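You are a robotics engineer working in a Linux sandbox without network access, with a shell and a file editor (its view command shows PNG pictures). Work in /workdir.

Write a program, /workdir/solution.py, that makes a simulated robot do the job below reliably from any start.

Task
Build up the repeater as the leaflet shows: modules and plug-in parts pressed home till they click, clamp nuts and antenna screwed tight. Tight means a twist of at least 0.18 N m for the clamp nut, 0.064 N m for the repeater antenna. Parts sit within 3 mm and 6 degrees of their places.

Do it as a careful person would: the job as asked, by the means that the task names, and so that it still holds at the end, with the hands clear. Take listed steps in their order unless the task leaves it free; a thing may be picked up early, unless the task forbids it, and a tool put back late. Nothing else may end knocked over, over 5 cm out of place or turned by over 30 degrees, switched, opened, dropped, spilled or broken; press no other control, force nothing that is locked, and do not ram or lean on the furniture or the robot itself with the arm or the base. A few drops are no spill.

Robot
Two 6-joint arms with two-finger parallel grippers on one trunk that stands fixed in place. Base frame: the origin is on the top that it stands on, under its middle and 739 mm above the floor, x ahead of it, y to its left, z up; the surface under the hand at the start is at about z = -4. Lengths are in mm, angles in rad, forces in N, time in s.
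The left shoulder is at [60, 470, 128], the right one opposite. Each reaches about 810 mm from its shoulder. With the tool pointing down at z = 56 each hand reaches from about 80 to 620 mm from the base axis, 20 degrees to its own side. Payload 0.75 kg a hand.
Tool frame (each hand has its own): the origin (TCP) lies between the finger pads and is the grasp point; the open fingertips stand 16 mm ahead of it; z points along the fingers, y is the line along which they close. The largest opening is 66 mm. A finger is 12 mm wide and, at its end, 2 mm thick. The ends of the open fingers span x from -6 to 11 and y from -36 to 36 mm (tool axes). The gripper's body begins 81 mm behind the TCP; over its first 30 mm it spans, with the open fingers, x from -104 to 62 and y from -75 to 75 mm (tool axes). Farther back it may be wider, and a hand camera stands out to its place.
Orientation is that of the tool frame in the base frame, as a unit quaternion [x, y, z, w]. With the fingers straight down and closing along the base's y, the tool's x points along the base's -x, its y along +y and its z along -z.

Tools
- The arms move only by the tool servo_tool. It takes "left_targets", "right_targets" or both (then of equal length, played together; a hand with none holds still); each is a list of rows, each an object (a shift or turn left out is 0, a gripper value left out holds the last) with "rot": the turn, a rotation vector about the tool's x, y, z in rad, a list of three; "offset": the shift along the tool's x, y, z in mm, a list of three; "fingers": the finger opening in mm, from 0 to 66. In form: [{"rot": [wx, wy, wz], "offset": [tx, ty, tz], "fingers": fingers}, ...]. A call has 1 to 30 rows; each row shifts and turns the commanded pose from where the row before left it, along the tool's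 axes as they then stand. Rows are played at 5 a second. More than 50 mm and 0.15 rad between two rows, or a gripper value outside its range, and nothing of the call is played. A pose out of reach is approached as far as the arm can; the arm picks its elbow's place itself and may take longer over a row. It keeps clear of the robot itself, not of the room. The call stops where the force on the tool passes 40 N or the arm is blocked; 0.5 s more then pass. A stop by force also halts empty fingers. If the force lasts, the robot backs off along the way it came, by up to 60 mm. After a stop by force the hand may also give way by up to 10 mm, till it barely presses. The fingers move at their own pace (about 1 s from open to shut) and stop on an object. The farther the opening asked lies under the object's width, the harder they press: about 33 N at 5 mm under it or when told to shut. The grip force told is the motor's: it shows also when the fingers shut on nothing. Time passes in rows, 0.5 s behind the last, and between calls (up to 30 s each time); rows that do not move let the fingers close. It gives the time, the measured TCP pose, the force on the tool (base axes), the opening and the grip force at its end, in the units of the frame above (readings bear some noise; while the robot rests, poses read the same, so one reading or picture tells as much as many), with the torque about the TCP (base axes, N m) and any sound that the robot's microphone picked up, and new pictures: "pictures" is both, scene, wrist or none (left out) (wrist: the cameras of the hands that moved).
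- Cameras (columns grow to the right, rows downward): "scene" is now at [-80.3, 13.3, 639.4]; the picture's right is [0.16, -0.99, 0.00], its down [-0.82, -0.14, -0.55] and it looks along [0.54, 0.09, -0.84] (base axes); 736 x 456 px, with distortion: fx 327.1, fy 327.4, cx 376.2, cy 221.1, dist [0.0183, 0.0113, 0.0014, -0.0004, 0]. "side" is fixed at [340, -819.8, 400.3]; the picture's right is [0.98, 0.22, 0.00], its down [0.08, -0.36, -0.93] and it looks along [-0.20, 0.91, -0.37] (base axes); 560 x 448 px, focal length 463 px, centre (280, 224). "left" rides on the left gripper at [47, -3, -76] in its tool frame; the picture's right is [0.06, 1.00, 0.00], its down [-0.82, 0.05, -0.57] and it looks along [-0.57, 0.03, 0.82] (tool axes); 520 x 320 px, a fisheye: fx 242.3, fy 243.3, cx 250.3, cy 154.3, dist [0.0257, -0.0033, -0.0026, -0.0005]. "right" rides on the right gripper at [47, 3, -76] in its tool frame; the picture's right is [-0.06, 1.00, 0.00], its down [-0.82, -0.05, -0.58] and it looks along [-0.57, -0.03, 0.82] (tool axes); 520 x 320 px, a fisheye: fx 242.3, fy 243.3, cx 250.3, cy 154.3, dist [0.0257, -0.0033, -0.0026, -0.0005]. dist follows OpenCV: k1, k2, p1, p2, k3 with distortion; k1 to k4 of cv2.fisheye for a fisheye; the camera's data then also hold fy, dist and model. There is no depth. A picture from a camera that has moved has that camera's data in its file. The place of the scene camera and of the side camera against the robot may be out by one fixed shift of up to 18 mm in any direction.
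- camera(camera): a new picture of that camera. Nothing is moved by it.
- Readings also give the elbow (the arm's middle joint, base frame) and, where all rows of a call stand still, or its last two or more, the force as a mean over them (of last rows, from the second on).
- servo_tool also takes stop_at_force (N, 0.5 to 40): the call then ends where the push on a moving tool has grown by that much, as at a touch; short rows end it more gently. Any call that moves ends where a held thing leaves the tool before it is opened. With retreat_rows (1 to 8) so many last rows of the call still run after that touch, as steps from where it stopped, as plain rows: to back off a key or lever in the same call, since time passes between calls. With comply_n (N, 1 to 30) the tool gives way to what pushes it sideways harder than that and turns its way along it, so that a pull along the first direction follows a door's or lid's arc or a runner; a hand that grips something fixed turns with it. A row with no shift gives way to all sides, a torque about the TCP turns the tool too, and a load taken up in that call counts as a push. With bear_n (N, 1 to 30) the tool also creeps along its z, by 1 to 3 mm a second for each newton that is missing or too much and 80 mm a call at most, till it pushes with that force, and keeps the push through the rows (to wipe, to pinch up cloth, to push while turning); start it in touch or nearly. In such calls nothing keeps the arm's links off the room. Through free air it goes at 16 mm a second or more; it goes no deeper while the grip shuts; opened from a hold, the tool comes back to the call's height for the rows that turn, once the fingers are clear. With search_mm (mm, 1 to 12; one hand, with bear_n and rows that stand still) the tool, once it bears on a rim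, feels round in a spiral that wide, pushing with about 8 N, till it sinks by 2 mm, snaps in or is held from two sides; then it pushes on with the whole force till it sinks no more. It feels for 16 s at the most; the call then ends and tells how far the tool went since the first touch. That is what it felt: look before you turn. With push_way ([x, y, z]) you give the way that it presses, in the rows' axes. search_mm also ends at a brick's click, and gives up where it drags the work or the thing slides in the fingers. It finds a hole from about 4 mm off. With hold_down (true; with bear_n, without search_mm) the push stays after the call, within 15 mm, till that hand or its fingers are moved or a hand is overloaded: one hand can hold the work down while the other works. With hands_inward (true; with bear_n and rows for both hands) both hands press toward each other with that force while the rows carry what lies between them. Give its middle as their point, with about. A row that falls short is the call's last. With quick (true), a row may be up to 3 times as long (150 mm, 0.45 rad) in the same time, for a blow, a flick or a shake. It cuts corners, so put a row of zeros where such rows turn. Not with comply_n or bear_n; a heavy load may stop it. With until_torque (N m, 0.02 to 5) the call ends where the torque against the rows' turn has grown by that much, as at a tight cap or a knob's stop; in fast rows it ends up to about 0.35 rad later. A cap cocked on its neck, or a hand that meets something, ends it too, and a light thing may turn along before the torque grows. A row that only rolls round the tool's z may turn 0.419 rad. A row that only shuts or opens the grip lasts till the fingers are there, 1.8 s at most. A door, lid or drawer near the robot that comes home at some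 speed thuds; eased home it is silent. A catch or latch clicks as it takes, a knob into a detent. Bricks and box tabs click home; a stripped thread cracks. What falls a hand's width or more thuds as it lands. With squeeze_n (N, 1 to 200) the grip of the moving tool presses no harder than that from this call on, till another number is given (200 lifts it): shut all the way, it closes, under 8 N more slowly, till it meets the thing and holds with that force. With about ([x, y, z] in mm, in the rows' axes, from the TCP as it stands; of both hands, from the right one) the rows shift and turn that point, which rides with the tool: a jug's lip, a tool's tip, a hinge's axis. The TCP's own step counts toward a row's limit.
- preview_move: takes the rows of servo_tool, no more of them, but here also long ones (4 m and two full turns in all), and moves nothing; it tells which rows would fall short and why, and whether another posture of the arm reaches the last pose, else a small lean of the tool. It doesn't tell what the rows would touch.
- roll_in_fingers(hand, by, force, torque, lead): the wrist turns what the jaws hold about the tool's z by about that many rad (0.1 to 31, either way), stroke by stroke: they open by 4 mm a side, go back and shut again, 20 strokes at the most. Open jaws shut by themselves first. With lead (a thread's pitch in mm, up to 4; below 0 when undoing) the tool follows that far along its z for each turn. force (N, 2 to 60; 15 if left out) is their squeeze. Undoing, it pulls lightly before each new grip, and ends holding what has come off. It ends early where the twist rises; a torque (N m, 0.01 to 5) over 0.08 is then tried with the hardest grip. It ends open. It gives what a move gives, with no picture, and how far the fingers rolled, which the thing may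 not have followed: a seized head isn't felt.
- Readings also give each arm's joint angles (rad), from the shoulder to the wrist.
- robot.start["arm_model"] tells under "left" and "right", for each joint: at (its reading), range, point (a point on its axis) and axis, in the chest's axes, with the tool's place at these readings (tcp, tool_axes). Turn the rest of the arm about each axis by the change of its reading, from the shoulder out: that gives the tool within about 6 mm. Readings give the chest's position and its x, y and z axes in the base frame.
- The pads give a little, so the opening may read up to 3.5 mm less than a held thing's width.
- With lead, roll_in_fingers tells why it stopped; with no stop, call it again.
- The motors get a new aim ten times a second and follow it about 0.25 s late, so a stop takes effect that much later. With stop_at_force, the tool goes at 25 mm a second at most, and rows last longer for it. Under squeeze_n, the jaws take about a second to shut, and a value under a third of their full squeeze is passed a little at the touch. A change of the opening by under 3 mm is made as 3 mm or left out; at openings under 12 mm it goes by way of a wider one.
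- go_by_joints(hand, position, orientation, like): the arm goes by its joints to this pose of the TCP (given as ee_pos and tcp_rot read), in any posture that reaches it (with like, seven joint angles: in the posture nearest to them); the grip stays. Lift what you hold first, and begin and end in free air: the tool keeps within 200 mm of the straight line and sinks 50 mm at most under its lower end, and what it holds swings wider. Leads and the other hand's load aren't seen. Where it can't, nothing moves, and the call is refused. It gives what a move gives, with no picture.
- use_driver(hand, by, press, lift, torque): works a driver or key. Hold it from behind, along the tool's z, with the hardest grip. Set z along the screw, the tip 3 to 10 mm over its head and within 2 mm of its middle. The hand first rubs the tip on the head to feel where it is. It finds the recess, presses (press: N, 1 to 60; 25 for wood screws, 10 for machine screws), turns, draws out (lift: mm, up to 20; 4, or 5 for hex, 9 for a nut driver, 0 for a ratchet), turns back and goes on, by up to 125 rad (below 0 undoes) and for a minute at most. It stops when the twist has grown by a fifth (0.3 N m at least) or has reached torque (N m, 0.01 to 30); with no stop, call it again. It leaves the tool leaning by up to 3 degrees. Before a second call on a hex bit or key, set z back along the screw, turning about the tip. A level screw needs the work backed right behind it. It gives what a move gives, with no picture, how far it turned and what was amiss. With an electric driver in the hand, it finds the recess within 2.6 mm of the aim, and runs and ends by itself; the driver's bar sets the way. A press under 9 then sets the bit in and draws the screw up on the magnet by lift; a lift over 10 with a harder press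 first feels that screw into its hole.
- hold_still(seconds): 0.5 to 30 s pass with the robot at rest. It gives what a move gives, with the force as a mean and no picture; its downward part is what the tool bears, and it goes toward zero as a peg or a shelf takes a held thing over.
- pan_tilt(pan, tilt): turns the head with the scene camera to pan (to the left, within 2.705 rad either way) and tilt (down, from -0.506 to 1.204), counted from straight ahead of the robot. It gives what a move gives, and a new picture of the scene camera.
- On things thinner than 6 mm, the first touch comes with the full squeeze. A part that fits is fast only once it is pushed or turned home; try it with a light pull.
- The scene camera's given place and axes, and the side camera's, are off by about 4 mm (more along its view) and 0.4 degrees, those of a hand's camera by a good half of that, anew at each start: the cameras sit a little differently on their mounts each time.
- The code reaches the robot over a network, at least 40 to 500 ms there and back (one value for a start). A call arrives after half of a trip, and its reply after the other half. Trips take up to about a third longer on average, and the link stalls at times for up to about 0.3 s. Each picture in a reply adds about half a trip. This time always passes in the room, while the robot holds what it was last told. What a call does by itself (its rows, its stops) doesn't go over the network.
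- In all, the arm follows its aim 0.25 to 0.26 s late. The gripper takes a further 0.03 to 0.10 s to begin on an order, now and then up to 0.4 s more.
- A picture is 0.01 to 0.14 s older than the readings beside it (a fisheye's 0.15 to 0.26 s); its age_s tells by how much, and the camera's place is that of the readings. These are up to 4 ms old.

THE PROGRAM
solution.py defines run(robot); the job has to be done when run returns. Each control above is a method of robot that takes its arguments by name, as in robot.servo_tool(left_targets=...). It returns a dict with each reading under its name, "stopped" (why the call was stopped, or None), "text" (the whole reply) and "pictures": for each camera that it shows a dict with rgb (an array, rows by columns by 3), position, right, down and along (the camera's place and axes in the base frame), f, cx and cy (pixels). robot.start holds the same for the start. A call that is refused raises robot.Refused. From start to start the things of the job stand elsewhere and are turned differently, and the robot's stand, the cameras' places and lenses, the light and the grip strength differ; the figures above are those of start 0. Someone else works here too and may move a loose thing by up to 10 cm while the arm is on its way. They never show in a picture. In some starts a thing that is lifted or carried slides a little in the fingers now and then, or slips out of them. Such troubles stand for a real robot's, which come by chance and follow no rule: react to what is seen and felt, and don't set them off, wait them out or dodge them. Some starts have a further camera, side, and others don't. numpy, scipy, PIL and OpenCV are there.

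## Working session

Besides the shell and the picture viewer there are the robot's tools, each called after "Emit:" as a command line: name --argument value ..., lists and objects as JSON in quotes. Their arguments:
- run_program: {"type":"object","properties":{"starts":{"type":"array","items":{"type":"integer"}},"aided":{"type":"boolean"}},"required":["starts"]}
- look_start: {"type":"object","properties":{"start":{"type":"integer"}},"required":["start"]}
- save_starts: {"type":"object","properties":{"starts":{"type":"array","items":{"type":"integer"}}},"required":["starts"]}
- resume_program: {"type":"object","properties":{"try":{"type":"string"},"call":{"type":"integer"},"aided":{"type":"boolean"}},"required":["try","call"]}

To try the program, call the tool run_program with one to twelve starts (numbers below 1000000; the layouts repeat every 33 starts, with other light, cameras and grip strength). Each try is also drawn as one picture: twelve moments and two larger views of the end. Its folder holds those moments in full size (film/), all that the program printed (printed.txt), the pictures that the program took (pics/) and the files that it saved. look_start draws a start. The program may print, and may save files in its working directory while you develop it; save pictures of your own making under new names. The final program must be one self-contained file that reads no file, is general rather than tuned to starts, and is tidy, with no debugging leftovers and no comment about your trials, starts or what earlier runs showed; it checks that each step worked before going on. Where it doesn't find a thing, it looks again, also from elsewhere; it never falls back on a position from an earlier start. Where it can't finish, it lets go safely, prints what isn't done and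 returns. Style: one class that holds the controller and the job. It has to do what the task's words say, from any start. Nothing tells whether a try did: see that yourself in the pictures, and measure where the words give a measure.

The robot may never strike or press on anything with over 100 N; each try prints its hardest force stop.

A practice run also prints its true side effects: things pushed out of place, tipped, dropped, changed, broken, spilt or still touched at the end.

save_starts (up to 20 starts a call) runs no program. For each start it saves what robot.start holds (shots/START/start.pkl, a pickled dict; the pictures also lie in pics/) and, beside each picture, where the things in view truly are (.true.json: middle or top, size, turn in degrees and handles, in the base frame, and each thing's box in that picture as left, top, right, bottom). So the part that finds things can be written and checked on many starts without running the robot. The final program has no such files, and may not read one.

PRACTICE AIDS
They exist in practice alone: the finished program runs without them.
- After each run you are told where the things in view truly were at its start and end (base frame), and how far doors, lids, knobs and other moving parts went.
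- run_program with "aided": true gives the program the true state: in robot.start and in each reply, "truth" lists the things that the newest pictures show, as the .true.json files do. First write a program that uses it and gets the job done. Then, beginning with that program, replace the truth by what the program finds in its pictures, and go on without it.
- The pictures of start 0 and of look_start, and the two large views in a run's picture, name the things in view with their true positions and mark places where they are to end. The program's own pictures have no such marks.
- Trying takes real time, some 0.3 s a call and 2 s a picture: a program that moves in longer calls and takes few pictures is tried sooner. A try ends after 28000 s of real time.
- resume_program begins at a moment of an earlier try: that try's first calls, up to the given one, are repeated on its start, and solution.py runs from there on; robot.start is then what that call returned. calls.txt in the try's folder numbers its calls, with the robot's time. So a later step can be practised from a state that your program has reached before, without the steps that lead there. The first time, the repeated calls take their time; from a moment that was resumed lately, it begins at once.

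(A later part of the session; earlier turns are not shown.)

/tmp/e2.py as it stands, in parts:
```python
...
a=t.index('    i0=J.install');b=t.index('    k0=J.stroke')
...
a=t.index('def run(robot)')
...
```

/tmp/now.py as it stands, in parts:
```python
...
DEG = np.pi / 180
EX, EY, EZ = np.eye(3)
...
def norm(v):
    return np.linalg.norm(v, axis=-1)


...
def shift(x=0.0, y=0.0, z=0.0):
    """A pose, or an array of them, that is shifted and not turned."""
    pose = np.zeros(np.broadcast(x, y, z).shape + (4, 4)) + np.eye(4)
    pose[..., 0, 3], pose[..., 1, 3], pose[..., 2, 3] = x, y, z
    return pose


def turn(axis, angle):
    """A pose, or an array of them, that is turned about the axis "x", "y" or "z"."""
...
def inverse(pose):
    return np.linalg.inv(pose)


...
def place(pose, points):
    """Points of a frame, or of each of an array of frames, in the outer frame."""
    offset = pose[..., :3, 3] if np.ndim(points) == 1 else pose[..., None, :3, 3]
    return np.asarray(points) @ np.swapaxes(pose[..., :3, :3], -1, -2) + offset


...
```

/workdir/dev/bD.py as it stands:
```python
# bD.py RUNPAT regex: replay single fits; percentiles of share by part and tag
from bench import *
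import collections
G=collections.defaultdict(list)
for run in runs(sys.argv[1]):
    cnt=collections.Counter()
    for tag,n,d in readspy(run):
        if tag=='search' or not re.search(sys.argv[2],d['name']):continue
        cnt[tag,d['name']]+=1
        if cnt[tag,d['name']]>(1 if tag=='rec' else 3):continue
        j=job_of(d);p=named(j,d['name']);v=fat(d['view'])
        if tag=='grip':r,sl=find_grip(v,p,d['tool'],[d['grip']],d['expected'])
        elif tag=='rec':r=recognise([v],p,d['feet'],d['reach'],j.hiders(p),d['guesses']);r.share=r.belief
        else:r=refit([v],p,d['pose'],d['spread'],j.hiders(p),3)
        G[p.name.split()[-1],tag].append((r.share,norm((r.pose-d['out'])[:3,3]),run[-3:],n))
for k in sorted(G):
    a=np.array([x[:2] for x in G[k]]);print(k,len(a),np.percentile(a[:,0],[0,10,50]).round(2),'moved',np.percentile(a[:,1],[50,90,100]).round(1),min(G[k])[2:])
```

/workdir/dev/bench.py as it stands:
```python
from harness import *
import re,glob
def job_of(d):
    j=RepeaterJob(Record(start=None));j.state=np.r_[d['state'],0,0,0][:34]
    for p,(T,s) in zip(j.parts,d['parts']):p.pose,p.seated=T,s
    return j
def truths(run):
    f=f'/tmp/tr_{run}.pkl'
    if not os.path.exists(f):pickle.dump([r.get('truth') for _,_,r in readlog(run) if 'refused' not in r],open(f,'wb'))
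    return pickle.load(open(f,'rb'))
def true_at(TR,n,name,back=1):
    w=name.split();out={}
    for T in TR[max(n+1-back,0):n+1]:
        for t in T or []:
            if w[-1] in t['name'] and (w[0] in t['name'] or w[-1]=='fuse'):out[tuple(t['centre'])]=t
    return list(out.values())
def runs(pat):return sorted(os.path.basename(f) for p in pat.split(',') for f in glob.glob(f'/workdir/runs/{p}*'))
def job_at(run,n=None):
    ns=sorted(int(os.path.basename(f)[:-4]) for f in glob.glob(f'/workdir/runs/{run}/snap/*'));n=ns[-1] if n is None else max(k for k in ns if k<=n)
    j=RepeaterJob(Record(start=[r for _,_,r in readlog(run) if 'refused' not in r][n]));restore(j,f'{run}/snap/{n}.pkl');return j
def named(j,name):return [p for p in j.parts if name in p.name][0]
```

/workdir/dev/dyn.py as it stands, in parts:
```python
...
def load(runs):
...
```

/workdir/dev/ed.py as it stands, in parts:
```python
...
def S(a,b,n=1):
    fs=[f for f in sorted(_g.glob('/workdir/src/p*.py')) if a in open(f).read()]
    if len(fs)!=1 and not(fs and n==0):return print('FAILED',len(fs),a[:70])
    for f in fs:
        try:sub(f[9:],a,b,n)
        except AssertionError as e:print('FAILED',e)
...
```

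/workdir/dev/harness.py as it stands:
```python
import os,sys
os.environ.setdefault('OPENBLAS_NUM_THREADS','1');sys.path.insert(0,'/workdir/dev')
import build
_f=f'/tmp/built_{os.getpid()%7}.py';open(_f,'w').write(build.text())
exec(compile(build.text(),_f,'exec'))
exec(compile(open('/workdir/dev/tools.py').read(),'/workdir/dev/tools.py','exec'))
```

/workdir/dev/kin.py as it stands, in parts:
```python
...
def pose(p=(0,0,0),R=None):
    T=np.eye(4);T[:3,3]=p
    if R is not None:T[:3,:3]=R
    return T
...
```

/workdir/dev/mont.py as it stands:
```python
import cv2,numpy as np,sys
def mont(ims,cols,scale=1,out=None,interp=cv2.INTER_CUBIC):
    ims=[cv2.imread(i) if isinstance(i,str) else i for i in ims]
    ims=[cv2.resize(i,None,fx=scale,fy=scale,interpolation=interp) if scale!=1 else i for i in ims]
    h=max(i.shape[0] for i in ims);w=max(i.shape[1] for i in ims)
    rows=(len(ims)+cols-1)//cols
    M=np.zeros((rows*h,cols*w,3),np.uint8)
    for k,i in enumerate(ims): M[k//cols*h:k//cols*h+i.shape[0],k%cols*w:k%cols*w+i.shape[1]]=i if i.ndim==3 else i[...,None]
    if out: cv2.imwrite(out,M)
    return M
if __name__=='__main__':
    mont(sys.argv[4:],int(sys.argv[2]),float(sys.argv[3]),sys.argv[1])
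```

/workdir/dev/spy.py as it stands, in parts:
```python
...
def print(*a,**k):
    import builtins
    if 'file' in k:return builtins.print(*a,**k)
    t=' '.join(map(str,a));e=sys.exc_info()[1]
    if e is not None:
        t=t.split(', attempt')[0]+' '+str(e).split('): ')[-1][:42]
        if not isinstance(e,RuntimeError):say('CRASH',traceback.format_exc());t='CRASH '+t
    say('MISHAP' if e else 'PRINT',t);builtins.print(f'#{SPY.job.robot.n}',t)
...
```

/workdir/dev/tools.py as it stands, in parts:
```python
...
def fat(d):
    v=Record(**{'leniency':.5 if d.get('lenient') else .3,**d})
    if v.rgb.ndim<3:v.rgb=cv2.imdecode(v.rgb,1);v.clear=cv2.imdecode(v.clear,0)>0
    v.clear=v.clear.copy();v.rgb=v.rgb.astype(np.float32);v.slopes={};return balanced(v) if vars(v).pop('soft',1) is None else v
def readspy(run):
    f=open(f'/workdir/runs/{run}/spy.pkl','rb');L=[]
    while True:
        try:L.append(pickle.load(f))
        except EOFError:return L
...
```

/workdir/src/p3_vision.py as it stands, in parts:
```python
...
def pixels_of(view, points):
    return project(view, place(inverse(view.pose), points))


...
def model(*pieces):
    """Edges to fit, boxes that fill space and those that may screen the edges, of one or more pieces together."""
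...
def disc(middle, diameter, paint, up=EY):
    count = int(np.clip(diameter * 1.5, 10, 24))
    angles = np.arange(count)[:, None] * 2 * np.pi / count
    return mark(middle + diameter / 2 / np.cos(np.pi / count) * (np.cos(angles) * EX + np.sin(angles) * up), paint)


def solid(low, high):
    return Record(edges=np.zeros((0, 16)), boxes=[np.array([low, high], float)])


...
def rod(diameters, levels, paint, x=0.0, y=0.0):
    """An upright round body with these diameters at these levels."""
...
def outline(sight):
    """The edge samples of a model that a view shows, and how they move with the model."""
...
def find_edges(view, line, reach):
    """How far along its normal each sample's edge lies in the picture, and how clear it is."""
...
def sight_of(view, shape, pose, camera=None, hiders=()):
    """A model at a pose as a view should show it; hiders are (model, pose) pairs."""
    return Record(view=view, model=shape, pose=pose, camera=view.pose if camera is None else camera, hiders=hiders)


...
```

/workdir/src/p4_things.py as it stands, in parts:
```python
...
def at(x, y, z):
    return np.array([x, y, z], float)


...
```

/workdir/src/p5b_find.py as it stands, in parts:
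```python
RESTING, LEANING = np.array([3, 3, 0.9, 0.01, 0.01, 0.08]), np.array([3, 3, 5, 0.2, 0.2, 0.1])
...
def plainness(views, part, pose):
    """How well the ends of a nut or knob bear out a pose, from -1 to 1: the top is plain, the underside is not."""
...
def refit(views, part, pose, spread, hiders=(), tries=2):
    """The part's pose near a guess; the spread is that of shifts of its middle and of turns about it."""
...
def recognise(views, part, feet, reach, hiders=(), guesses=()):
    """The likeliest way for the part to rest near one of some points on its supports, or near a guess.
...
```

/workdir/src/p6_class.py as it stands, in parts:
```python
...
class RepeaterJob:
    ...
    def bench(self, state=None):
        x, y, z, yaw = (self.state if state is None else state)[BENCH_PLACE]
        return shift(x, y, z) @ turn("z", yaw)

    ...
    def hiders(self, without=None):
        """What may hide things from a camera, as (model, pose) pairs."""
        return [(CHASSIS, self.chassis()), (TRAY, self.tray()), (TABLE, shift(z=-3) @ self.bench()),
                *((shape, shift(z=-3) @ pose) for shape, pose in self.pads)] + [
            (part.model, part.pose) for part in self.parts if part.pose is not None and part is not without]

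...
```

View /workdir/v/a.png

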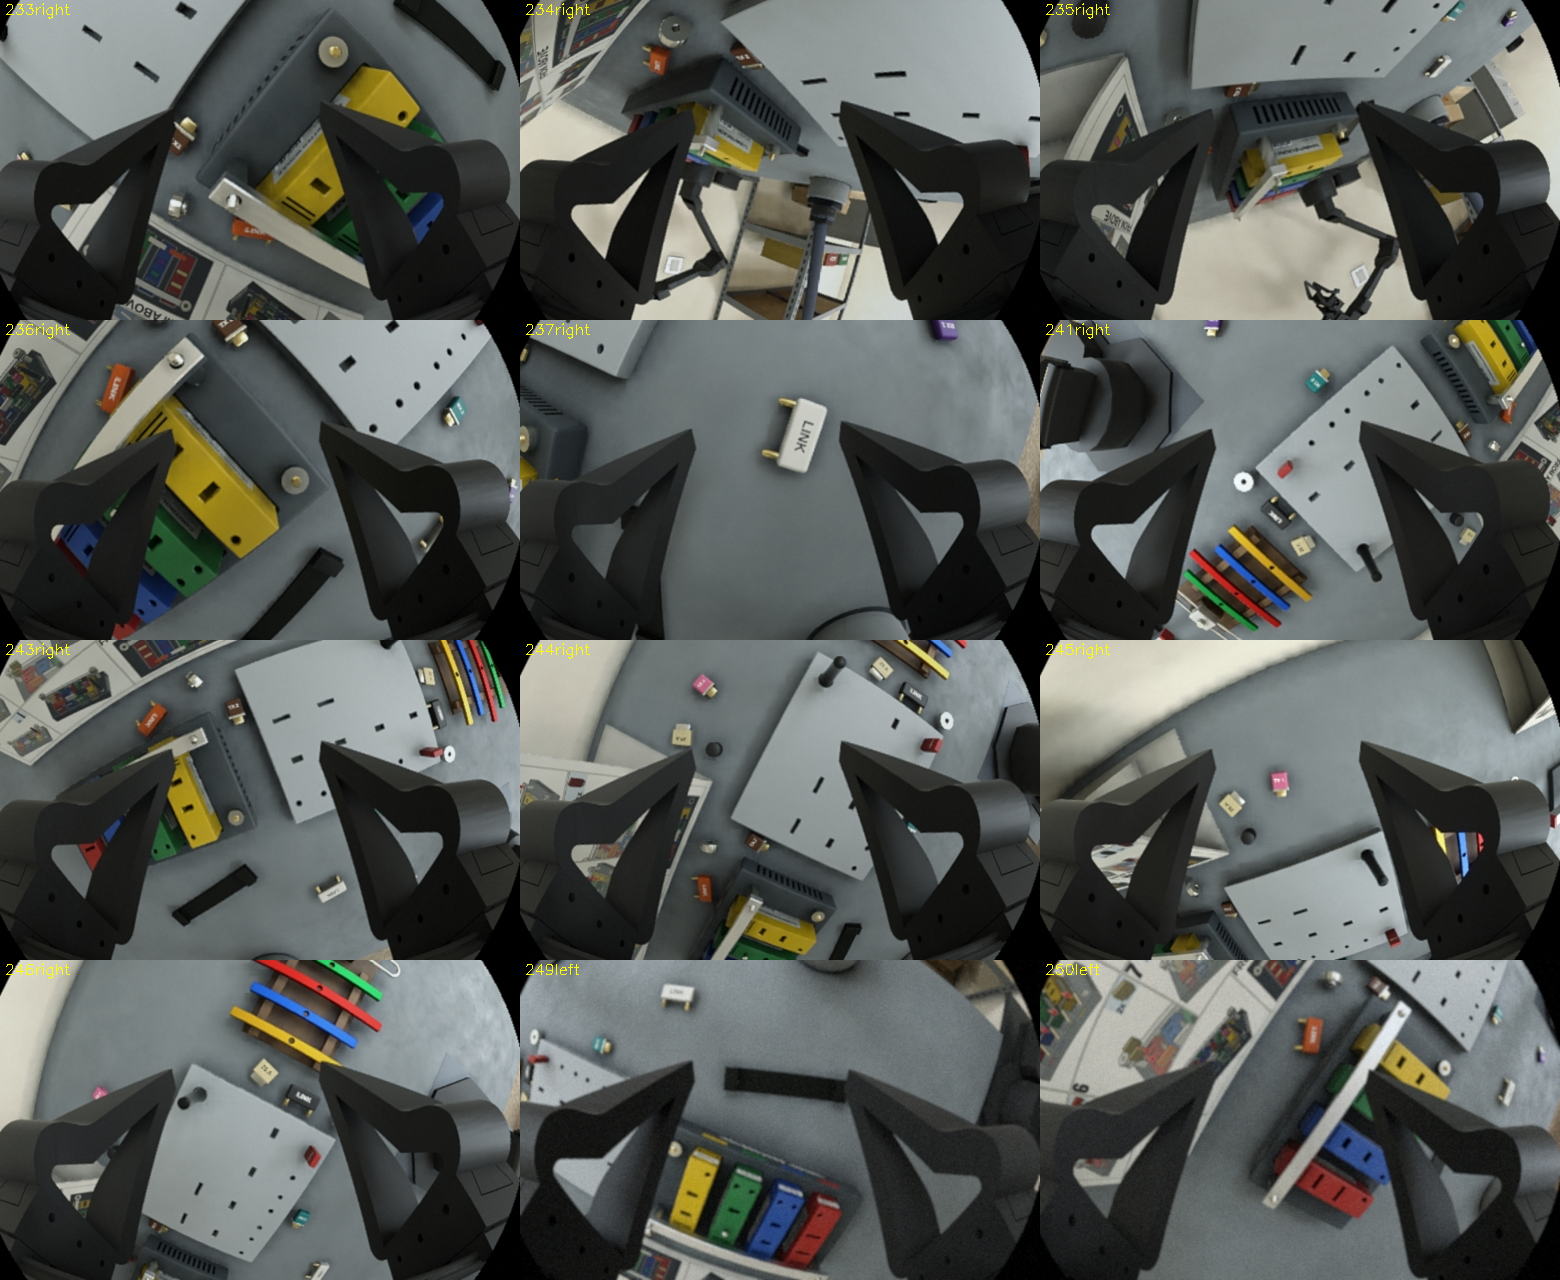

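```bash
cd /workdir/dev && cat cr.py; grep -n "inspect.*nut" ../runs/032_start307/dbg.txt | sed 's/  */ /g; s/\[ /[/g' | grep -E "\[1[123][0-9]\. 1[123][0-9]\." ; python cr.py 4 300 70+ '032_start307:nut:257:261:rec' '032_start307:nut:392:392:rec'
```

```text
# cr.py cols size mm RUN:regex:from:to[:tags] : crops round the fitted part in logged views ("+" after mm draws the fit)
from bench import *
ims=[];size=int(sys.argv[2]);dr=sys.argv[3].endswith('+');mm=float(sys.argv[3].rstrip('+'))
for a in sys.argv[4:]:
    run,pat,lo,hi,*tags=a.split(':');run=runs('*'+run)[-1] if '_' not in run else run
    for tag,n,d in readspy(run):
        if tag!='search' and int(lo)<=n<=int(hi) and re.search(pat,d['name']) and (not tags or tag in tags[0]):
            j=job_of(d);p=named(j,d['name']);v=fat(d['view']);c=place(d['out'],p.middle);h=mm/2*242/norm(v.pose[:3,3]-c);sc=size/2/h
            px=pixels_of(v,c[None])[0];M=np.array([[sc,0,size/2-sc*px[0]],[0,sc,size/2-sc*px[1]]])
            im=cv2.warpAffine(v.rgb,M,(size,size),flags=cv2.INTER_CUBIC);im=(255*(np.clip(im[...,::-1],0,255)/255)**.65).astype(np.uint8).copy()
            if dr:
                l=outline(sight_of(v,p.model,d['out'],hiders=() if tag=='grip' else j.hiders(p)))
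                if len(l.pixels):
                    g,cl=find_edges(v,l,np.full(len(l.pixels),2.5))
                    for q,gg,cc in zip(l.pixels@M[:,:2].T+M[:,2],g,cl):cv2.circle(im,(int(q[0]*4),int(q[1]*4)),4,(0,255,0) if cc>.5 and abs(gg)<1.2 else (0,255,255) if cc>.5 else (0,0,255),-1,cv2.LINE_AA,2)
            t=f'{run[9:]}#{n} {tag}';cv2.putText(im,t,(2,10),0,.38,(0,0,0),2);cv2.putText(im,t,(2,10),0,.38,(0,255,255),1);ims.append(im)
mont(ims,int(sys.argv[1]),1,'/workdir/v/a.png');print(len(ims))
229:#257 780 inspect left clamp nut right 0.59 False [134. 127. 15.] [0.1 -0.9 0.5] [0.59]
231:#259 789 inspect left clamp nut right 0.52 True [123. 123. 13.] [-0. -1. 0.] [0.0, 0.52]
233:#261 799 inspect left clamp nut right 0.43 True [129. 126. 14.] [-0. -0.7 0.7] [0.28, 0.51, 0.48]
316:#392 1207 inspect right clamp nut right 0.29 False [124. 123. 13.] [-0. -0.7 -0.7] [0.29]
406:#480 1685 inspect right clamp nut right 0.56 False [133. 127. 11.] [0.2 -0.8 0.6] [0.56]
408:#482 1694 inspect right clamp nut right 0.27 True [132. 127. 13.] [0. 0.7 -0.7] [0.23, 0.31]
4
```

View /workdir/v/a.png

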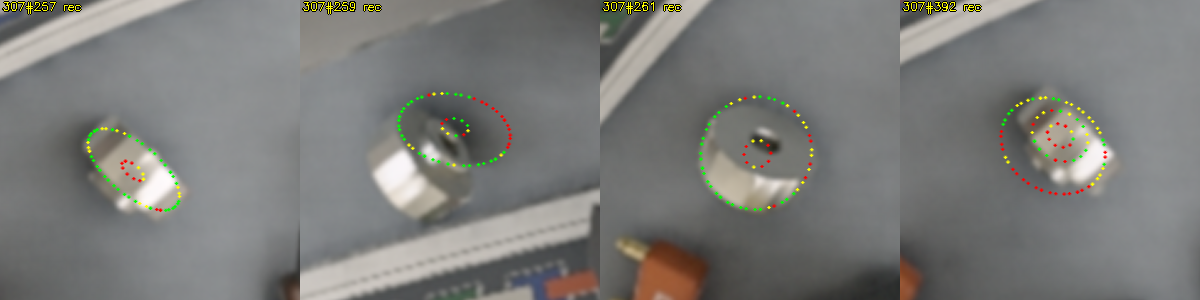

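```bash
cd /workdir && cat src/p3_vision.py
```

```text
# ---------------------------------------------------------------- pictures

PAINTS = {
    "red": (128, 42, 36), "blue": (45, 67, 124), "green": (42, 87, 47), "yellow": (176, 142, 33),
    "orange": (174, 80, 36), "purple": (79, 49, 112), "teal": (42, 113, 112), "pink": (185, 93, 120),
    "brown": (76, 50, 37), "beige": (182, 164, 123), "gold": (176, 150, 102),
    "light": None, "dark": None, "any": None, "warm": None,
}
PAINT_NAMES = list(PAINTS)


def make_view(picture):
    """A picture with its lens and the camera's pose as the robot reads it."""
    left, _, right = np.linalg.svd(np.stack([picture[k] for k in ("right", "down", "along")], 1))
    rgb, fisheye = np.asarray(picture["rgb"], np.float32), picture.get("model") == "fisheye"
    v, u = np.indices(rgb.shape[:2])
    return balanced(Record(
        rgb=rgb, pose=pose_of(picture["position"], left @ right),
        focal=np.array([picture["f"], picture.get("fy", picture["f"])]), centre=np.array([picture["cx"], picture["cy"]]),
        dist=np.array(picture.get("dist", np.zeros(5)), float), fisheye=fisheye, slopes={}, leniency=0.3,
        clear=np.hypot(u - picture["cx"], v - picture["cy"]) * fisheye < 1.09 * picture["f"]))


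def balanced(view):
    """Takes the colour cast out of a view, by the grey things on the bench."""
    pixels = np.argwhere(view.clear[::6, ::6])[:, ::-1] * 6
    colours = view.rgb[pixels[:, 1], pixels[:, 0]]
    colours = colours[(rays_of(view, pixels)[:, 2] < -0.5) & (abs(chroma(colours)) < 0.11)
                      & (colours.min(1) > 65) & (colours.max(1) < 250)]
    cast = np.median(colours / colours.mean(1, keepdims=True), 0) if len(colours) > 40 else 1
    view.rgb = cv2.GaussianBlur(view.rgb / cast, (0, 0), 0.7)
    return view


def project(view, points):
    """Pixels of points that are given in the camera's frame."""
    x, y, z = np.moveaxis(points, -1, 0)
    k = view.dist
    if view.fisheye:
        r = np.hypot(x, y) + 1e-9
        angle = np.minimum(np.arctan2(r, z), 1.6)
        a2 = angle * angle
        gain = angle * (1 + a2 * (k[0] + a2 * (k[1] + a2 * (k[2] + a2 * k[3])))) / r
        u, v = x * gain, y * gain
    else:
        x, y = x / np.maximum(z, 1), y / np.maximum(z, 1)
        r2 = np.minimum(x * x + y * y, 3.5)
        gain = 1 + r2 * (k[0] + r2 * (k[1] + r2 * k[4]))
        u = x * gain + 2 * k[2] * x * y + k[3] * (r2 + 2 * x * x)
        v = y * gain + k[2] * (r2 + 2 * y * y) + 2 * k[3] * x * y
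    return np.stack([u, v], -1) * view.focal + view.centre


def pixels_of(view, points):
    return project(view, place(inverse(view.pose), points))


def rays_of(view, pixels):
    """Directions in the base frame along which pixels look."""
    matrix = np.array([[view.focal[0], 0, view.centre[0]], [0, view.focal[1], view.centre[1]], [0, 0, 1]])
    undistort = cv2.fisheye.undistortPoints if view.fisheye else cv2.undistortPoints
    flat = undistort(np.asarray(pixels, float).reshape(-1, 1, 2), matrix, view.dist).reshape(-1, 2)
    return unit(np.c_[flat, np.ones(len(flat))] @ view.pose[:3, :3].T)


def lookup(image, pixels):
    """Values of the nearest pixels; zero outside the image."""
    u, v = np.rint(pixels[..., 0]).astype(int), np.rint(pixels[..., 1]).astype(int)
    inside = (u >= 2) & (v >= 2) & (u < image.shape[1] - 2) & (v < image.shape[0] - 2)
    return image[v * inside, u * inside] * inside


def sample(image, pixels):
    return cv2.remap(image, pixels.astype(np.float32), None, cv2.INTER_LINEAR, borderMode=cv2.BORDER_REPLICATE)


def chroma(rgb):
    """Hue and saturation as a complex number that shading leaves alone."""
    r, g, b = np.moveaxis(np.asarray(rgb, np.float32), -1, 0)
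    return (r - (g + b) / 2 + 0.866j * (g - b)) / (r + g + b + 25)


def likeness(rgb, paint):
    """Is about one higher on the paint than beside it."""
    if paint == "warm":
        return 2 * (chroma(rgb) / chroma(PAINTS["beige"])).real
    if PAINTS[paint] is None:
        light = 3 * np.log(rgb.mean(-1) + 12)
        return -light - 6 * np.clip(abs(chroma(rgb)) - 0.05, 0, 0.25) if paint == "dark" else light
    ratio = chroma(rgb) / chroma(PAINTS[paint])
    return np.clip(1.3 * (ratio.real - 2 * np.maximum(abs(ratio.imag) - 0.1, 0)), 0, 1.2)


# ---------------------------------------------------------------- models

def strokes(start, end, front, back, paint, radius=0.0, spacing=2.5):
    """Samples of an edge that shows while its front face is seen and its back face is not."""
    start, end = np.array(start, float), np.array(end, float)
    length = np.linalg.norm(end - start)
    count = int(np.clip(round(length / spacing), 1, 16))
    points = start + np.outer((np.arange(count) + 0.8) / (count + 0.6), end - start)
    rest = np.r_[unit(end - start), front, back, radius, length / count, PAINT_NAMES.index(paint), 1]
    return np.c_[points, np.tile(rest, (count, 1))]


def model(*pieces):
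    """Edges to fit, boxes that fill space and those that may screen the edges, of one or more pieces together."""
    edges = []
    for piece in pieces:
        others = [box for other in pieces if other is not piece and piece.boxes for box in other.boxes]
        points, others = piece.edges[:, None, :3], np.reshape(others, (-1, 2, 3))
        edges.append(piece.edges[~((points > others[:, 0] - 0.2) & (points < others[:, 1] + 0.2)).all(2).any(1)])
    boxes = [box for piece in pieces for box in piece.boxes]
    return Record(edges=np.vstack(edges), boxes=boxes, screens=boxes * (sum(bool(piece.boxes) for piece in pieces) > 1),
                  radius=norm(np.abs(boxes).max(1)).max() + 2)


def weighted(piece, weight):
    """The piece, with edges that count more or less than others."""
    piece.edges[:, 15] = weight
    return piece


def mark(corners, paint):
    """A flat patch; its corners run anticlockwise as it is seen."""
    corners = np.array(corners, float)
    normal = unit(np.cross(corners[1] - corners[0], corners[2] - corners[1]))
    return Record(boxes=[], edges=np.vstack(
        [strokes(a, b, normal, -normal, paint, spacing=2) for a, b in zip(corners, np.roll(corners, -1, 0))]))


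def oblong(middle, width, height, paint, across=EX, up=EY):
    return mark([middle + i * width / 2 * across + j * height / 2 * up
                 for i, j in ((-1, -1), (1, -1), (1, 1), (-1, 1))], paint)


def disc(middle, diameter, paint, up=EY):
    count = int(np.clip(diameter * 1.5, 10, 24))
    angles = np.arange(count)[:, None] * 2 * np.pi / count
    return mark(middle + diameter / 2 / np.cos(np.pi / count) * (np.cos(angles) * EX + np.sin(angles) * up), paint)


def solid(low, high):
    return Record(edges=np.zeros((0, 16)), boxes=[np.array([low, high], float)])


def block(width, depth, foot, top, paint, rounding=0.0, x=0.0, y=0.0):
    """A box with rounded edges."""
    middle, half = np.array([x, y, (foot + top) / 2]), np.array([width, depth, top - foot]) / 2
    edges = []
    for front, back in itertools.permutations([EX, EY, EZ, -EX, -EY, -EZ], 2):
        along = np.cross(front, back)
        if along.any():
            centre, reach = middle + (front + back) * (half - rounding), along * (half - rounding)
            edges.append(strokes(centre - reach, centre + reach, front, back, paint, rounding))
    return Record(edges=np.vstack(edges), boxes=[np.array([middle - half, middle + half])])


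def rod(diameters, levels, paint, x=0.0, y=0.0):
    """An upright round body with these diameters at these levels."""
    diameters, centres = np.broadcast_to(diameters, len(levels)), np.array([(x, y, z) for z in levels], float)
    edges = [np.vstack([strokes(*centres[ends], 0 * EX, 0 * EX, paint, spacing=2) for ends in ([0, -1], [-1, 0])])]
    edges[0][:, 12] = np.interp(edges[0][:, 2], levels, diameters) / 2
    for end, facing in ((-1, 1), (0, -1)):
        near = disc(centres[end], diameters[end], paint, facing * EY).edges
        near[:, 9:12] = unit(near[:, :3] - centres[end])
        far = np.c_[near[:, :3], -near[:, 3:6], near[:, 9:12], near[:, 6:9], near[:, 12:]]
        edges += [near, far]
    halves = np.outer(diameters[1:] + diameters[:-1], EX + EY) / 4
    return Record(edges=np.vstack(edges), boxes=list(np.stack([centres[:-1] - halves, centres[1:] + halves], 1)[::-1]))


def hidden(eye, points, boxes, margin, inside):
    """Which points have a box, grown by the margin, between them and the eye, or else lie inside one if that counts."""
    way = 1 / (eye - points + 1e-9).T
    result = np.zeros(len(points), bool)
    for low, high in boxes:
        near, far = (low - margin - points).T * way, (high + margin - points).T * way
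        enter, leave = np.maximum.reduce(list(np.minimum(near, far))), np.minimum.reduce(list(np.maximum(near, far)))
        result |= (enter < leave) & ((leave if inside else enter) > 0) & (enter < 1)
    return result


def unhidden(eye, points, hiders):
    """Which points the eye sees past the (model, pose) hiders."""
    seen = np.ones(len(points), bool)
    if not len(points):
        return seen
    middle = points.mean(0)
    way, breadth = eye - middle, norm(points - middle).max()
    for shape, pose in hiders:
        offset = pose[:3, 3] - middle
        if norm(offset - way * np.clip(offset @ way / (way @ way), 0, 1)) < breadth + shape.radius:
            into = inverse(pose)
            seen &= ~hidden(place(into, eye), place(into, points), shape.boxes, 1.0, True)
    return seen


def outline(sight):
    """The edge samples of a model that a view shows, and how they move with the model."""
    view, edges = sight.view, sight.model.edges
    pose = inverse(sight.camera) @ sight.pose
    eye = inverse(pose)[:3, 3]
    gaze = unit(edges[:, :3] - eye)
    front, back = dot(gaze, edges[:, 6:9]), dot(gaze, edges[:, 9:12])
    flat = dot(edges[:, 6:9], edges[:, 9:12]) < -0.9
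    shown = (front <= np.where(flat, -0.2, 0)) & (back >= 0)
    edges, gaze = edges[shown], gaze[shown]
    outward = unit(np.cross(gaze, edges[:, 3:6]))
    own = edges[:, :3] + outward * edges[:, 12:13]
    points = place(pose, own)
    pixels = project(view, points)
    keep = lookup(view.clear, pixels) & ~hidden(eye, own, sight.model.screens, 0.15, False)
    whole = edges[keep, 13].sum()
    keep[keep] = unhidden(sight.camera[:3, 3], place(sight.pose, own[keep]), sight.hiders)
    edges, points, pixels = edges[keep], points[keep], pixels[keep]
    flow = np.stack([project(view, points + 0.01 * axis) - pixels for axis in np.eye(3)], -1) / 0.01
    tangent = np.einsum("nij,nj->ni", flow, edges[:, 3:6] @ pose[:3, :3].T)
    flow = np.concatenate([flow, np.cross((points - pose[:3, 3])[:, None], flow)], -1)
    return Record(pixels=pixels, normals=unit(np.c_[-tangent[:, 1], tangent[:, 0]]), flow=flow,
                  weights=np.minimum(norm(tangent) * edges[:, 13] / 4, 1) * edges[:, 15],
                  paints=edges[:, 14].astype(int), unhidden=edges[:, 13].sum() / (whole + 1e-9))


def find_edges(view, line, reach):
    """How far along its normal each sample's edge lies in the picture, and how clear it is."""
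    span = int(np.ceil(reach.max())) + 4
    steps = np.arange(-span, span + 0.1, 0.5)
    colours = sample(view.rgb, line.pixels[:, None] + line.normals[:, None] * steps[:, None])
    fall = np.zeros(colours.shape[:2])
    for index in np.unique(line.paints):
        level = likeness(colours[line.paints == index], PAINT_NAMES[index])
        drop = level[:, :-6] - level[:, 6:]
        fall[line.paints == index, 3:-3] = abs(drop) if PAINT_NAMES[index] == "any" else drop
    change = norm(np.log((colours[:, :-6] + 12) / (colours[:, 6:] + 12)))
    fall[:, 3:-3] = np.maximum(fall[:, 3:-3], view.leniency * np.tanh(2.5 * change))
    peak = (fall >= np.roll(fall, 1, 1)) & (fall >= np.roll(fall, -1, 1)) & (abs(steps) <= reach[:, None])
    merit = np.where(peak, np.tanh(1.5 * fall) * np.exp(-0.7 * (steps / reach[:, None]) ** 2), 0)
    rows = np.arange(len(merit))
    best = np.clip(merit.argmax(1), 6, len(steps) - 7)
    near = colours[rows[:, None], best[:, None] + np.arange(-6, 7)]
    level = dot(near, (near[:, 3] - near[:, 9])[:, None])
    slope = level[:, :-2] - level[:, 2:]
    top = slope[:, 2:-2].argmax(1) + 2
    before, at, after = (slope[rows, top + k] for k in (-1, 0, 1))
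    fine = np.clip(0.5 * (before - after) / np.minimum(before - 2 * at + after, -1e-6), -1, 1)
    clarity = np.clip((fall[rows, best] - 0.12) / 0.35, 0, 1) * (merit[rows, best] > 0)
    return steps[best] + 0.5 * (top - 5 + fine), clarity


def edge_field(view, paint):
    """For each pixel the direction in which the paint ends nearby, as a complex number."""
    if paint not in view.slopes:
        level = cv2.GaussianBlur(likeness(view.rgb, paint).astype(np.float32), (0, 0), 1.3)
        slope = -(cv2.Sobel(level, -1, 1, 0) + 1j * cv2.Sobel(level, -1, 0, 1))
        view.slopes[paint] = (slope / np.hypot(abs(slope), 0.7) * view.clear).astype(np.complex64)
    return view.slopes[paint]


def agreement(view, line, shifts, skip):
    """How much of an outline lies on edges after each shift of its samples, of which some are skipped."""
    pixels, normals, weights, paints = (a[::skip] for a in (line.pixels, line.normals, line.weights, line.paints))
    score, pixels = np.zeros(len(shifts)), pixels + shifts
    for index in np.unique(paints):
        some = paints == index
        slope = lookup(edge_field(view, PAINT_NAMES[index]), pixels[:, some]) * (normals[some] @ [1, -1j])
        along = abs(slope.real) if PAINT_NAMES[index] == "any" else slope.real
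        score += np.maximum(along - abs(slope.imag), 0) @ weights[some] * skip
    return score


def rough_guesses(sights, lines, flows, count):
    """The likeliest parameters, from a grid along the directions that move the picture most."""
    flow = np.concatenate(flows)
    _, sizes, ways = np.linalg.svd(flow.reshape(-1, flow.shape[-1]) / np.sqrt(len(flow)), full_matrices=False)
    wide = min(int((sizes > 1.6).sum()), 4)
    if not wide:
        return [np.zeros(flow.shape[-1])]
    pitch = max(2.2, (np.prod(5 * sizes[:wide]) / 24000) ** (1 / wide))
    axes = [np.arange(-int(2.6 * size / pitch), int(2.6 * size / pitch) + 1) * pitch for size in sizes[:wide]]
    grid = np.stack(np.meshgrid(*axes), -1).reshape(-1, wide)
    grid = grid[np.linalg.norm(grid / sizes[:wide], axis=1) <= 2.9]
    trials = (grid / sizes[:wide]) @ ways[:wide]
    score, skip = np.zeros(len(trials)), 1 + len(flow) // 170
    for sight, line, flow in zip(sights, lines, flows):
        score += agreement(sight.view, line, np.tensordot(trials, flow[::skip], (1, 2)), skip)
    score = score / (sum(line.weights.sum() for line in lines) + 1e-9) - 0.006 * dot(trials, trials)
    guesses, floor = [], 0.7 * score.max()
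    while len(guesses) < count and (not guesses or score.max() > floor):
        best = score.argmax()
        guesses.append(trials[best])
        score[np.linalg.norm(grid - grid[best], axis=1) < 2.5 * pitch] = -np.inf
    return guesses


def sight_of(view, shape, pose, camera=None, hiders=()):
    """A model at a pose as a view should show it; hiders are (model, pose) pairs."""
    return Record(view=view, model=shape, pose=pose, camera=view.pose if camera is None else camera, hiders=hiders)


def fit(sights_at, spread, tries=3):
    """Finds the parameters for which the sights that sights_at() lists match their pictures.

    The spread tells how far the parameters may be from zero: one deviation for each, or a
    root of their covariance. The share in the result is the part of the edges that was found.
    """
    root = np.diag(spread) if np.ndim(spread) == 1 else np.asarray(spread)
    size = root.shape[1]

    def relative(scaled):
        return [inverse(sight.camera) @ sight.pose for sight in sights_at(root @ scaled)]

    base = relative(np.zeros(size))
    moves = np.stack([[difference(a, b) * 1e3 for a, b in zip(relative(1e-3 * axis), base)]
                      for axis in np.eye(size)], -1)

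    def settle(scaled):
        for reach in (6, 4, 3, 2.5, 2.5):
            tolerance = max(0.3 * reach, 0.8)
            stiffness, pull = np.zeros((size, size)), np.zeros(size)
            found, sought = [], []
            for sight, move in zip(sights_at(root @ scaled), moves):
                line = outline(sight)
                sought.append(line.weights.sum())
                if not len(line.pixels):
                    found.append(0.0)
                    continue
                gaps, clarity = find_edges(sight.view, line, np.full(len(line.pixels), reach))
                slopes = np.einsum("ni,nij->nj", line.normals, line.flow) @ move
                weights = line.weights * clarity / (1 + (gaps / tolerance) ** 2) ** (1 if reach > 3 else 2)
                weights = weights / (0.25 + 0.01 * weights.sum())
                stiffness += slopes.T @ (slopes * weights[:, None])
                pull += slopes.T @ (gaps * weights)
                found.append((line.weights * clarity / (1 + (gaps / 1.2) ** 4)).sum())
            scaled = scaled + np.linalg.solve(stiffness + np.eye(size), pull - scaled)
        found, sought = np.array(found), np.array(sought)
        return Record(x=root @ scaled, cov=root @ np.linalg.inv(stiffness + np.eye(size)) @ root.T,
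                      share=found.sum() / (sought.sum() + 1), shares=found / (sought + 1),
                      found=found, sought=sought, strain=np.linalg.norm(scaled))

    sights = sights_at(np.zeros(len(root)))
    lines = [outline(sight) for sight in sights]
    guesses = [np.zeros(size)]
    if tries and sum(len(line.pixels) for line in lines):
        guesses = rough_guesses(sights, lines, [line.flow @ move for line, move in zip(lines, moves)], tries)
    return max(map(settle, guesses), key=lambda result: result.share - 0.004 * result.strain ** 2)



def plan_of(view, frame, xs, ys):
    """The picture redrawn from above on the frame's xy plane, and where the view has that plane clear."""
    x, y = np.meshgrid(xs, ys)
    points = place(inverse(view.pose) @ frame, np.c_[x.ravel(), y.ravel(), 0 * x.ravel()]).reshape(*x.shape, 3)
    pixels = project(view, points)
    return sample(view.rgb, pixels), lookup(view.clear, pixels) & (points[..., 2] > 0)


def cover(view, hulls, margin):
    """Marks the convex hulls of sets of points, in the camera's frame, as not clear."""
    covered = np.zeros(view.clear.shape, np.uint8)
    for points in hulls:
        cv2.fillConvexPoly(covered, cv2.convexHull(np.rint(project(view, points)).astype(np.int32)), 1)
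    view.clear &= cv2.dilate(covered, cv2.getStructuringElement(cv2.MORPH_ELLIPSE, (2 * margin + 1,) * 2)) == 0
    view.slopes.clear()
```

```bash
cd /workdir && grep -h -c "" /dev/null; grep "MISHAP.*left the tool" runs/02[0289]*/dbg.txt runs/03*/dbg.txt | sed 's/runs\///; s/_start/ /; s/\/dbg.txt:/ /; s/the held.*//' ; ls -d runs/02[0289]* runs/03* | wc -l; grep -h "inspect.*nut" runs/02[0289]*/dbg.txt runs/03[01]*/dbg.txt | sed 's/  */ /g; s/\[ /[/g; s/ \]/]/g' | awk '{z=$15; gsub(/\]/,"",z); if (z<0.95 && z>-0.95) print}' | wc -l;  grep "inspect.*nut" runs/02[0289]*/dbg.txt runs/03[01]*/dbg.txt | sed 's/  */ /g; s/\[ /[/g; s/ \]/]/g' | awk '{z=$15; gsub(/\]/,"",z); if (z+0<0.95 && z+0>-0.95) print}' | cut -c6-130
```

```text
0
022 204 #116 369 MISHAP control module 
022 207 #168 482 MISHAP clamp bar 
022 207 #320 790 MISHAP right clamp nut 
022 223 #125 356 MISHAP transmitter module 
022 223 #333 840 MISHAP right clamp nut 
022 223 #2739 7540 MISHAP plan key 
028 233 #149 456 MISHAP transmitter module 
028 247 #30 130 MISHAP power module 
029 249 #800 1840 MISHAP brown crystal 
029 251 #145 452 MISHAP transmitter module 
029 255 #369 1270 MISHAP right clamp nut 
029 255 #412 1497 MISHAP right clamp nut 
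029 255 #423 1532 MISHAP right clamp nut 
029 255 #432 1557 MISHAP right clamp nut 
029 255 #441 1581 MISHAP right clamp nut 
029 255 #450 1607 MISHAP right clamp nut 
029 255 #459 1633 MISHAP right clamp nut 
030 293 #191 540 MISHAP left clamp nut 
031 269 #91 342 MISHAP control module 
031 269 #116 426 MISHAP control module 
031 269 #318 1027 MISHAP right clamp nut 
031 286 #474 1388 MISHAP rear fuse 
032 307 #226 637 MISHAP left clamp nut 
032 311 #176 523 MISHAP clamp bar 
032 311 #663 1712 MISHAP pink crystal 
62
20
022_start223/dbg.txt:#222 596 inspect left clamp nut left 0.43 False [-115. 42. 96.] [-0.7 -0.1 0.7] [0.43]
022_start223/dbg.txt:#223 600 inspect left clamp nut left 0.34 True [-115. 41. 96.] [-0.7 -0.1 0.7] [0.43, 0.25]
029_start255/dbg.txt:#146 475 inspect right clamp nut left 0.45 False [-278. -90. 44.] [-0. -0.8 -0.6] [0.45]
029_start255/dbg.txt:#152 510 inspect right clamp nut left 0.58 False [-275. -88. 42.] [-0.5 -0.7 -0.4] [0.58]
029_start255/dbg.txt:#344 1130 inspect right clamp nut left 0.62 False [-93. -50. 85.] [-0. -1. -0.] [0.66]
029_start255/dbg.txt:#345 1137 inspect right clamp nut left 0.40 True [-93. -52. 84.] [-0. -1. -0.] [0.65, 0.28]
029_start255/dbg.txt:#373 1283 inspect right clamp nut left 0.59 True [-119. 43. 100.] [0. -1. -0.] [0.0, 0.76]
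029_start255/dbg.txt:#398 1421 inspect right clamp nut left 0.58 False [-62. -130. 22.] [-0. -1. -0.] [0.0, 0.58]
029_start255/dbg.txt:#399 1428 inspect right clamp nut left 0.40 True [-69. -133. 21.] [-0. 1. 0.] [0.0, 0.38, 0.4]
030_start284/dbg.txt:#205 648 inspect left clamp nut right 0.35 False [331. -22. 33.] [0.2 -0.9 -0.4] [0.35]
030_start288/dbg.txt:#292 750 inspect right clamp nut right 0.48 False [424. -63. 14.] [-0. -0.7 0.7] [0.48]
030_start288/dbg.txt:#293 756 inspect right clamp nut right 0.71 True [431. -64. 12.] [0. 0.7 0.7] [0.45, 0.92]
```

```bash
cd /workdir/dev && grep -n '"any"' ../src/*.py | cut -c1-170; sed -n 60,100p tools.py; cat > t71.py <<'EOF'
from bench import *
D=[(n,d) for tag,n,d in readspy('032_start307') if tag=='rec' and n in(233,257,259,261,392,480,482)]
j=job_of(D[1][1]);p=named(j,'left clamp');V=[fat(d['view']) for n,d in D]
old=p.model
p.model=model(rod(24.9,(4,14),'any'),disc(at(0,0,14),6,'dark'),disc(at(0,0,0),13,'any',-EY),disc(at(0,0,0),6,'dark',-EY),solid((-6,-6,0),(6,6,4)))
res=[]
for yaw in range(0,360,15):
  for x,y in((134,127),(130,125)):
    T=j.bench()@shift(x,y,0)@turn('z',yaw*DEG)@p.rests[2]
    r=refit(V[1:],p,T,RESTING*[1,1,1,1,1,2],j.hiders(p),1);res.append((r.share,yaw,r))
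res.sort(key=lambda a:-a[0])
for s,yaw,r in res[:6]:print(round(s,2),yaw,r.shares.round(2),place(inverse(j.bench())@r.pose,p.middle),(inverse(j.bench())@r.pose)[:3,2])
T=res[0][2].pose;pickle.dump(T,open('/tmp/nutT.pkl','wb'))
def crop(v,T,dr=True,size=260,mm=50):
    c=place(T,p.middle);h=mm/2*242/norm(v.pose[:3,3]-c);sc=size/2/h
    px=pixels_of(v,c[None])[0];M=np.array([[sc,0,size/2-sc*px[0]],[0,sc,size/2-sc*px[1]]])
    im=cv2.warpAffine(v.rgb,M,(size,size),flags=cv2.INTER_CUBIC);im=np.clip(im[...,::-1],0,255).astype(np.uint8).copy()
    l=outline(sight_of(v,p.model,T,hiders=j.hiders(p)))
    if dr and len(l.pixels):
        g,cl=find_edges(v,l,np.full(len(l.pixels),2.5))
        for q,gg,cc in zip(l.pixels@M[:,:2].T+M[:,2],g,cl):cv2.circle(im,(int(q[0]*4),int(q[1]*4)),4,(0,255,0) if cc>.5 and abs(gg)<1.8 else (0,255,255) if cc>.5 else (0,0,255),-1,cv2.LINE_AA,2)
    return im
mont([crop(v,T,False) for v in V[1:]]+[crop(v,T) for v in V[1:]],6,1,'/workdir/v/a.png')
EOF
python t71.py
```

```text
../src/p3_vision.py:8:    "light": None, "dark": None, "any": None, "warm": None,
../src/p3_vision.py:235:        fall[line.paints == index, 3:-3] = abs(drop) if PAINT_NAMES[index] == "any" else drop
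../src/p3_vision.py:268:        along = abs(slope.real) if PAINT_NAMES[index] == "any" else slope.real
../src/p5_kit.py:131:    shape = model(disc(at(0, 0, 14), 24.9, "any"), disc(at(0, 0, 14), 6, "dark"), disc(at(0, 0, 4), 24.9, "any", -EY),
../src/p5_kit.py:132:                  disc(at(0, 0, 0), 13, "any", -EY), disc(at(0, 0, 0), 6, "dark", -EY),
../src/p5_kit.py:146:    shape = model(body, disc(at(0, 0, 84), 11.5, "any"))
../src/p5b_find.py:51:    own = np.isin(line.paints, [PAINT_NAMES.index(part.paint), PAINT_NAMES.index("any")])
    if v.rgb.ndim<3:v.rgb=cv2.imdecode(v.rgb,1);v.clear=cv2.imdecode(v.clear,0)>0
    v.clear=v.clear.copy();v.rgb=v.rgb.astype(np.float32);v.slopes={};return balanced(v) if vars(v).pop('soft',1) is None else v
def readspy(run):
    f=open(f'/workdir/runs/{run}/spy.pkl','rb');L=[]
    while True:
        try:L.append(pickle.load(f))
        except EOFError:return L
def restore(j,path):
    d=pickle.load(open('/workdir/runs/'+path,'rb'))
    for p,q,h in zip(j.parts,d.pop('parts'),d.pop('held')):
        vars(p).update(q)
        if h:j.held=p
    vars(j).update(d)
    if len(j.state)<34:j.state=np.r_[j.state,0,0,0];j.doubt=np.pad(j.doubt,(0,3))+np.diag(np.r_[np.zeros(31),1e-2,1e-2,1e-6])
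0.7 300 [0.88 0.64 0.66 0.61 0.82 0.58] [128.92 123.81  12.92] [ 0.92  0.39 -0.01]
0.7 285 [0.88 0.64 0.66 0.61 0.82 0.58] [128.91 123.75  12.96] [ 0.92  0.39 -0.01]
0.7 300 [0.88 0.62 0.67 0.63 0.82 0.58] [128.87 123.67  13.  ] [ 0.92  0.39 -0.01]
0.7 285 [0.88 0.64 0.65 0.61 0.82 0.59] [128.9  123.73  12.99] [ 0.92  0.39 -0.01]
0.69 315 [0.87 0.62 0.66 0.58 0.82 0.59] [128.93 123.83  12.91] [ 0.92  0.4  -0.01]
0.64 315 [0.87 0.63 0.41 0.57 0.81 0.59] [128.98 123.91  12.83] [ 0.91  0.41 -0.01]
```

View /workdir/v/a.png

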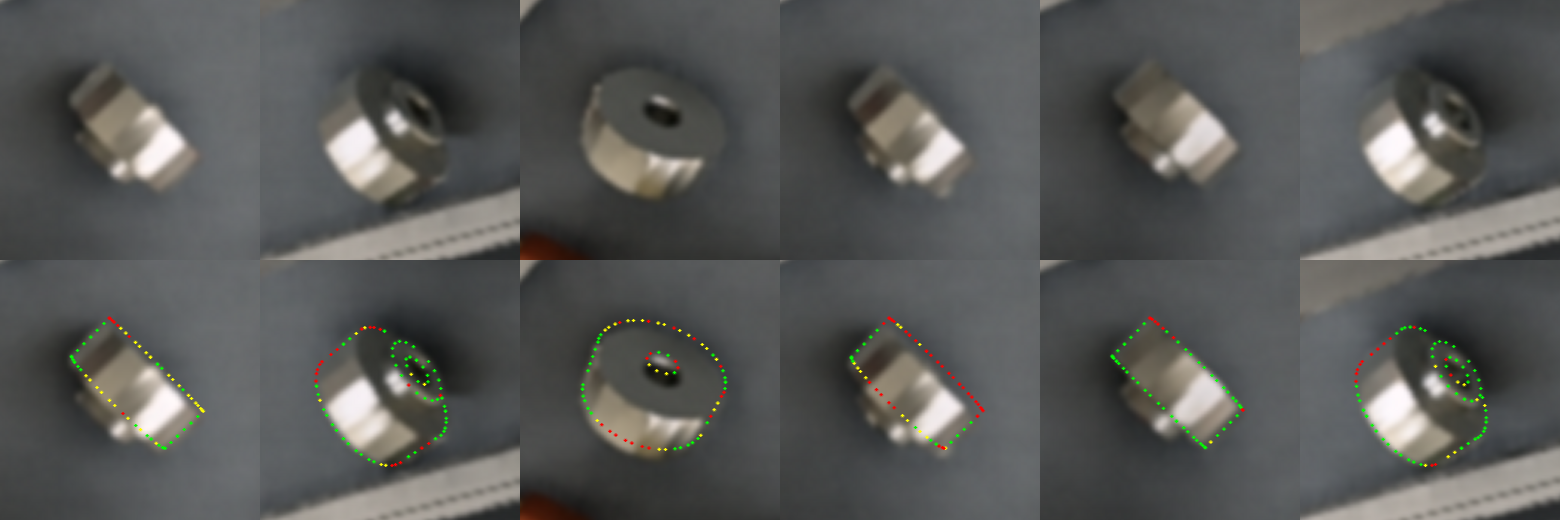

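```bash
cd /workdir/dev && python bD.py 030,031,032 nut > /tmp/before.txt; cat > e1.py <<'EOF'
from ed import *
S('''    view, edges = sight.view, sight.model.edges
''','''    view, edges = sight.view, sight.model.edges
    if abs(sight.pose[2, 2]) < 0.85:
        edges = np.vstack([edges, *sight.model.mirrors])
''')
S('''    """Edges to fit, boxes that fill space and those that may screen the edges, of one or more pieces together."""
''','''    """Edges to fit, boxes that fill space and those that may screen the edges, of one or more pieces together.

    Mirrors are edges of bare metal walls: while those are upright, they look like the table.
    """
''')
S('def model(*pieces):','def model(*pieces, mirrors=()):')
S('''                  radius=norm(np.abs(boxes).max(1)).max() + 2)''','''                  radius=norm(np.abs(boxes).max(1)).max() + 2, mirrors=mirrors)''')
S('''def hidden(eye, points''','''def band(diameter, levels):
    """The edges of a round wall alone."""
    edges = rod(diameter, levels, "any").edges
    edges[:, 9:12] = -edges[:, 6:9]
    return edges[abs(edges[:, 8]) < 0.5]


def hidden(eye, points''')
S('''                  solid((-12.5, -12.5, 4), (12.5, 12.5, 14)), solid((-6, -6, 0), (6, 6, 4)))''','''                  solid((-12.5, -12.5, 4), (12.5, 12.5, 14)), solid((-6, -6, 0), (6, 6, 4)),
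                  mirrors=[band(24.9, (4, 14)), band(13, (0, 3.7))])''')
EOF
python e1.py; grep -n "Record(boxes\|Record(edges" ../src/*.py | cut -c1-140; cat > t72.py <<'EOF'
from bench import *
T0=pickle.load(open('/tmp/nutT.pkl','rb'))
D=[(n,d) for tag,n,d in readspy('032_start307') if tag=='rec' and n in(257,259,261,392,480,482)]
ims=[];looks=[]
def crop(j,p,v,T,size=260,mm=50):
    c=place(T,p.middle);h=mm/2*242/norm(v.pose[:3,3]-c);sc=size/2/h
    px=pixels_of(v,c[None])[0];M=np.array([[sc,0,size/2-sc*px[0]],[0,sc,size/2-sc*px[1]]])
    im=cv2.warpAffine(v.rgb,M,(size,size),flags=cv2.INTER_CUBIC);im=np.clip(im[...,::-1],0,255).astype(np.uint8).copy()
    l=outline(sight_of(v,p.model,T,hiders=j.hiders(p)))
    if len(l.pixels):
        g,cl=find_edges(v,l,np.full(len(l.pixels),2.5))
        for q,gg,cc in zip(l.pixels@M[:,:2].T+M[:,2],g,cl):cv2.circle(im,(int(q[0]*4),int(q[1]*4)),4,(0,255,0) if cc>.5 and abs(gg)<1.8 else (0,255,255) if cc>.5 else (0,0,255),-1,cv2.LINE_AA,2)
    return im
for n,d in D:
    j=job_of(d);p=named(j,d['name']);v=fat(d['view']);looks=(looks+[v])[-d['looks']:]
    r=recognise(looks,p,d['feet'],d['reach'],j.hiders(p),d['guesses'] if d['looks']==1 else [r.pose])
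    print(n,round(r.belief,2),r.sure,r.shares.round(2),r.sought.round(),place(r.pose,p.middle)-place(T0,p.middle),r.pose[:3,2]@T0[:3,2],plainness(looks,p,r.pose))
    ims.append(crop(j,p,v,r.pose))
mont(ims,6,1,'/workdir/v/a.png')
EOF
python t72.py
```

```text
../src/p3_vision.py:118:    return Record(edges=np.vstack(edges), boxes=boxes, screens=boxes * (sum(bool(piece.boxes) for piece in pieces) >
../src/p3_vision.py:132:    return Record(boxes=[], edges=np.vstack(
../src/p3_vision.py:148:    return Record(edges=np.zeros((0, 16)), boxes=[np.array([low, high], float)])
../src/p3_vision.py:160:    return Record(edges=np.vstack(edges), boxes=[np.array([middle - half, middle + half])])
../src/p3_vision.py:174:    return Record(edges=np.vstack(edges), boxes=list(np.stack([centres[:-1] - halves, centres[1:] + halves], 1)[::-1
../src/p4_things.py:45:    return Record(edges=np.vstack(edges), screens=[])
../src/p6b_search.py:11:        fast = [(Record(boxes=other.model.boxes[:1]), other.pose) for other in self.parts if other.seated]
257 0.76 False [0.76] [42.] [ 1.4  -2.75 -0.02] -0.9998542887809089 0.0
259 0.71 False [0.76 0.67] [42. 64.] [ 1.29 -3.02  0.16] -0.9999718422666358 0.0
261 0.73 True [0.9  0.68 0.69] [36. 85. 67.] [-0.64  1.11  0.88] 0.9999841804538765 0.800000011920929
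392 0.7 False [0.7] [42.] [ 1.08 -2.28 -0.17] -0.9999885774677917 0.0
480 0.68 False [0.68] [36.] [ 2.26 -3.37 -1.25] -0.999972818203597 0.0
482 0.68 False [0.65 0.69] [36. 64.] [ 2.16 -4.11 -0.67] -0.9994107967515837 0.0
```

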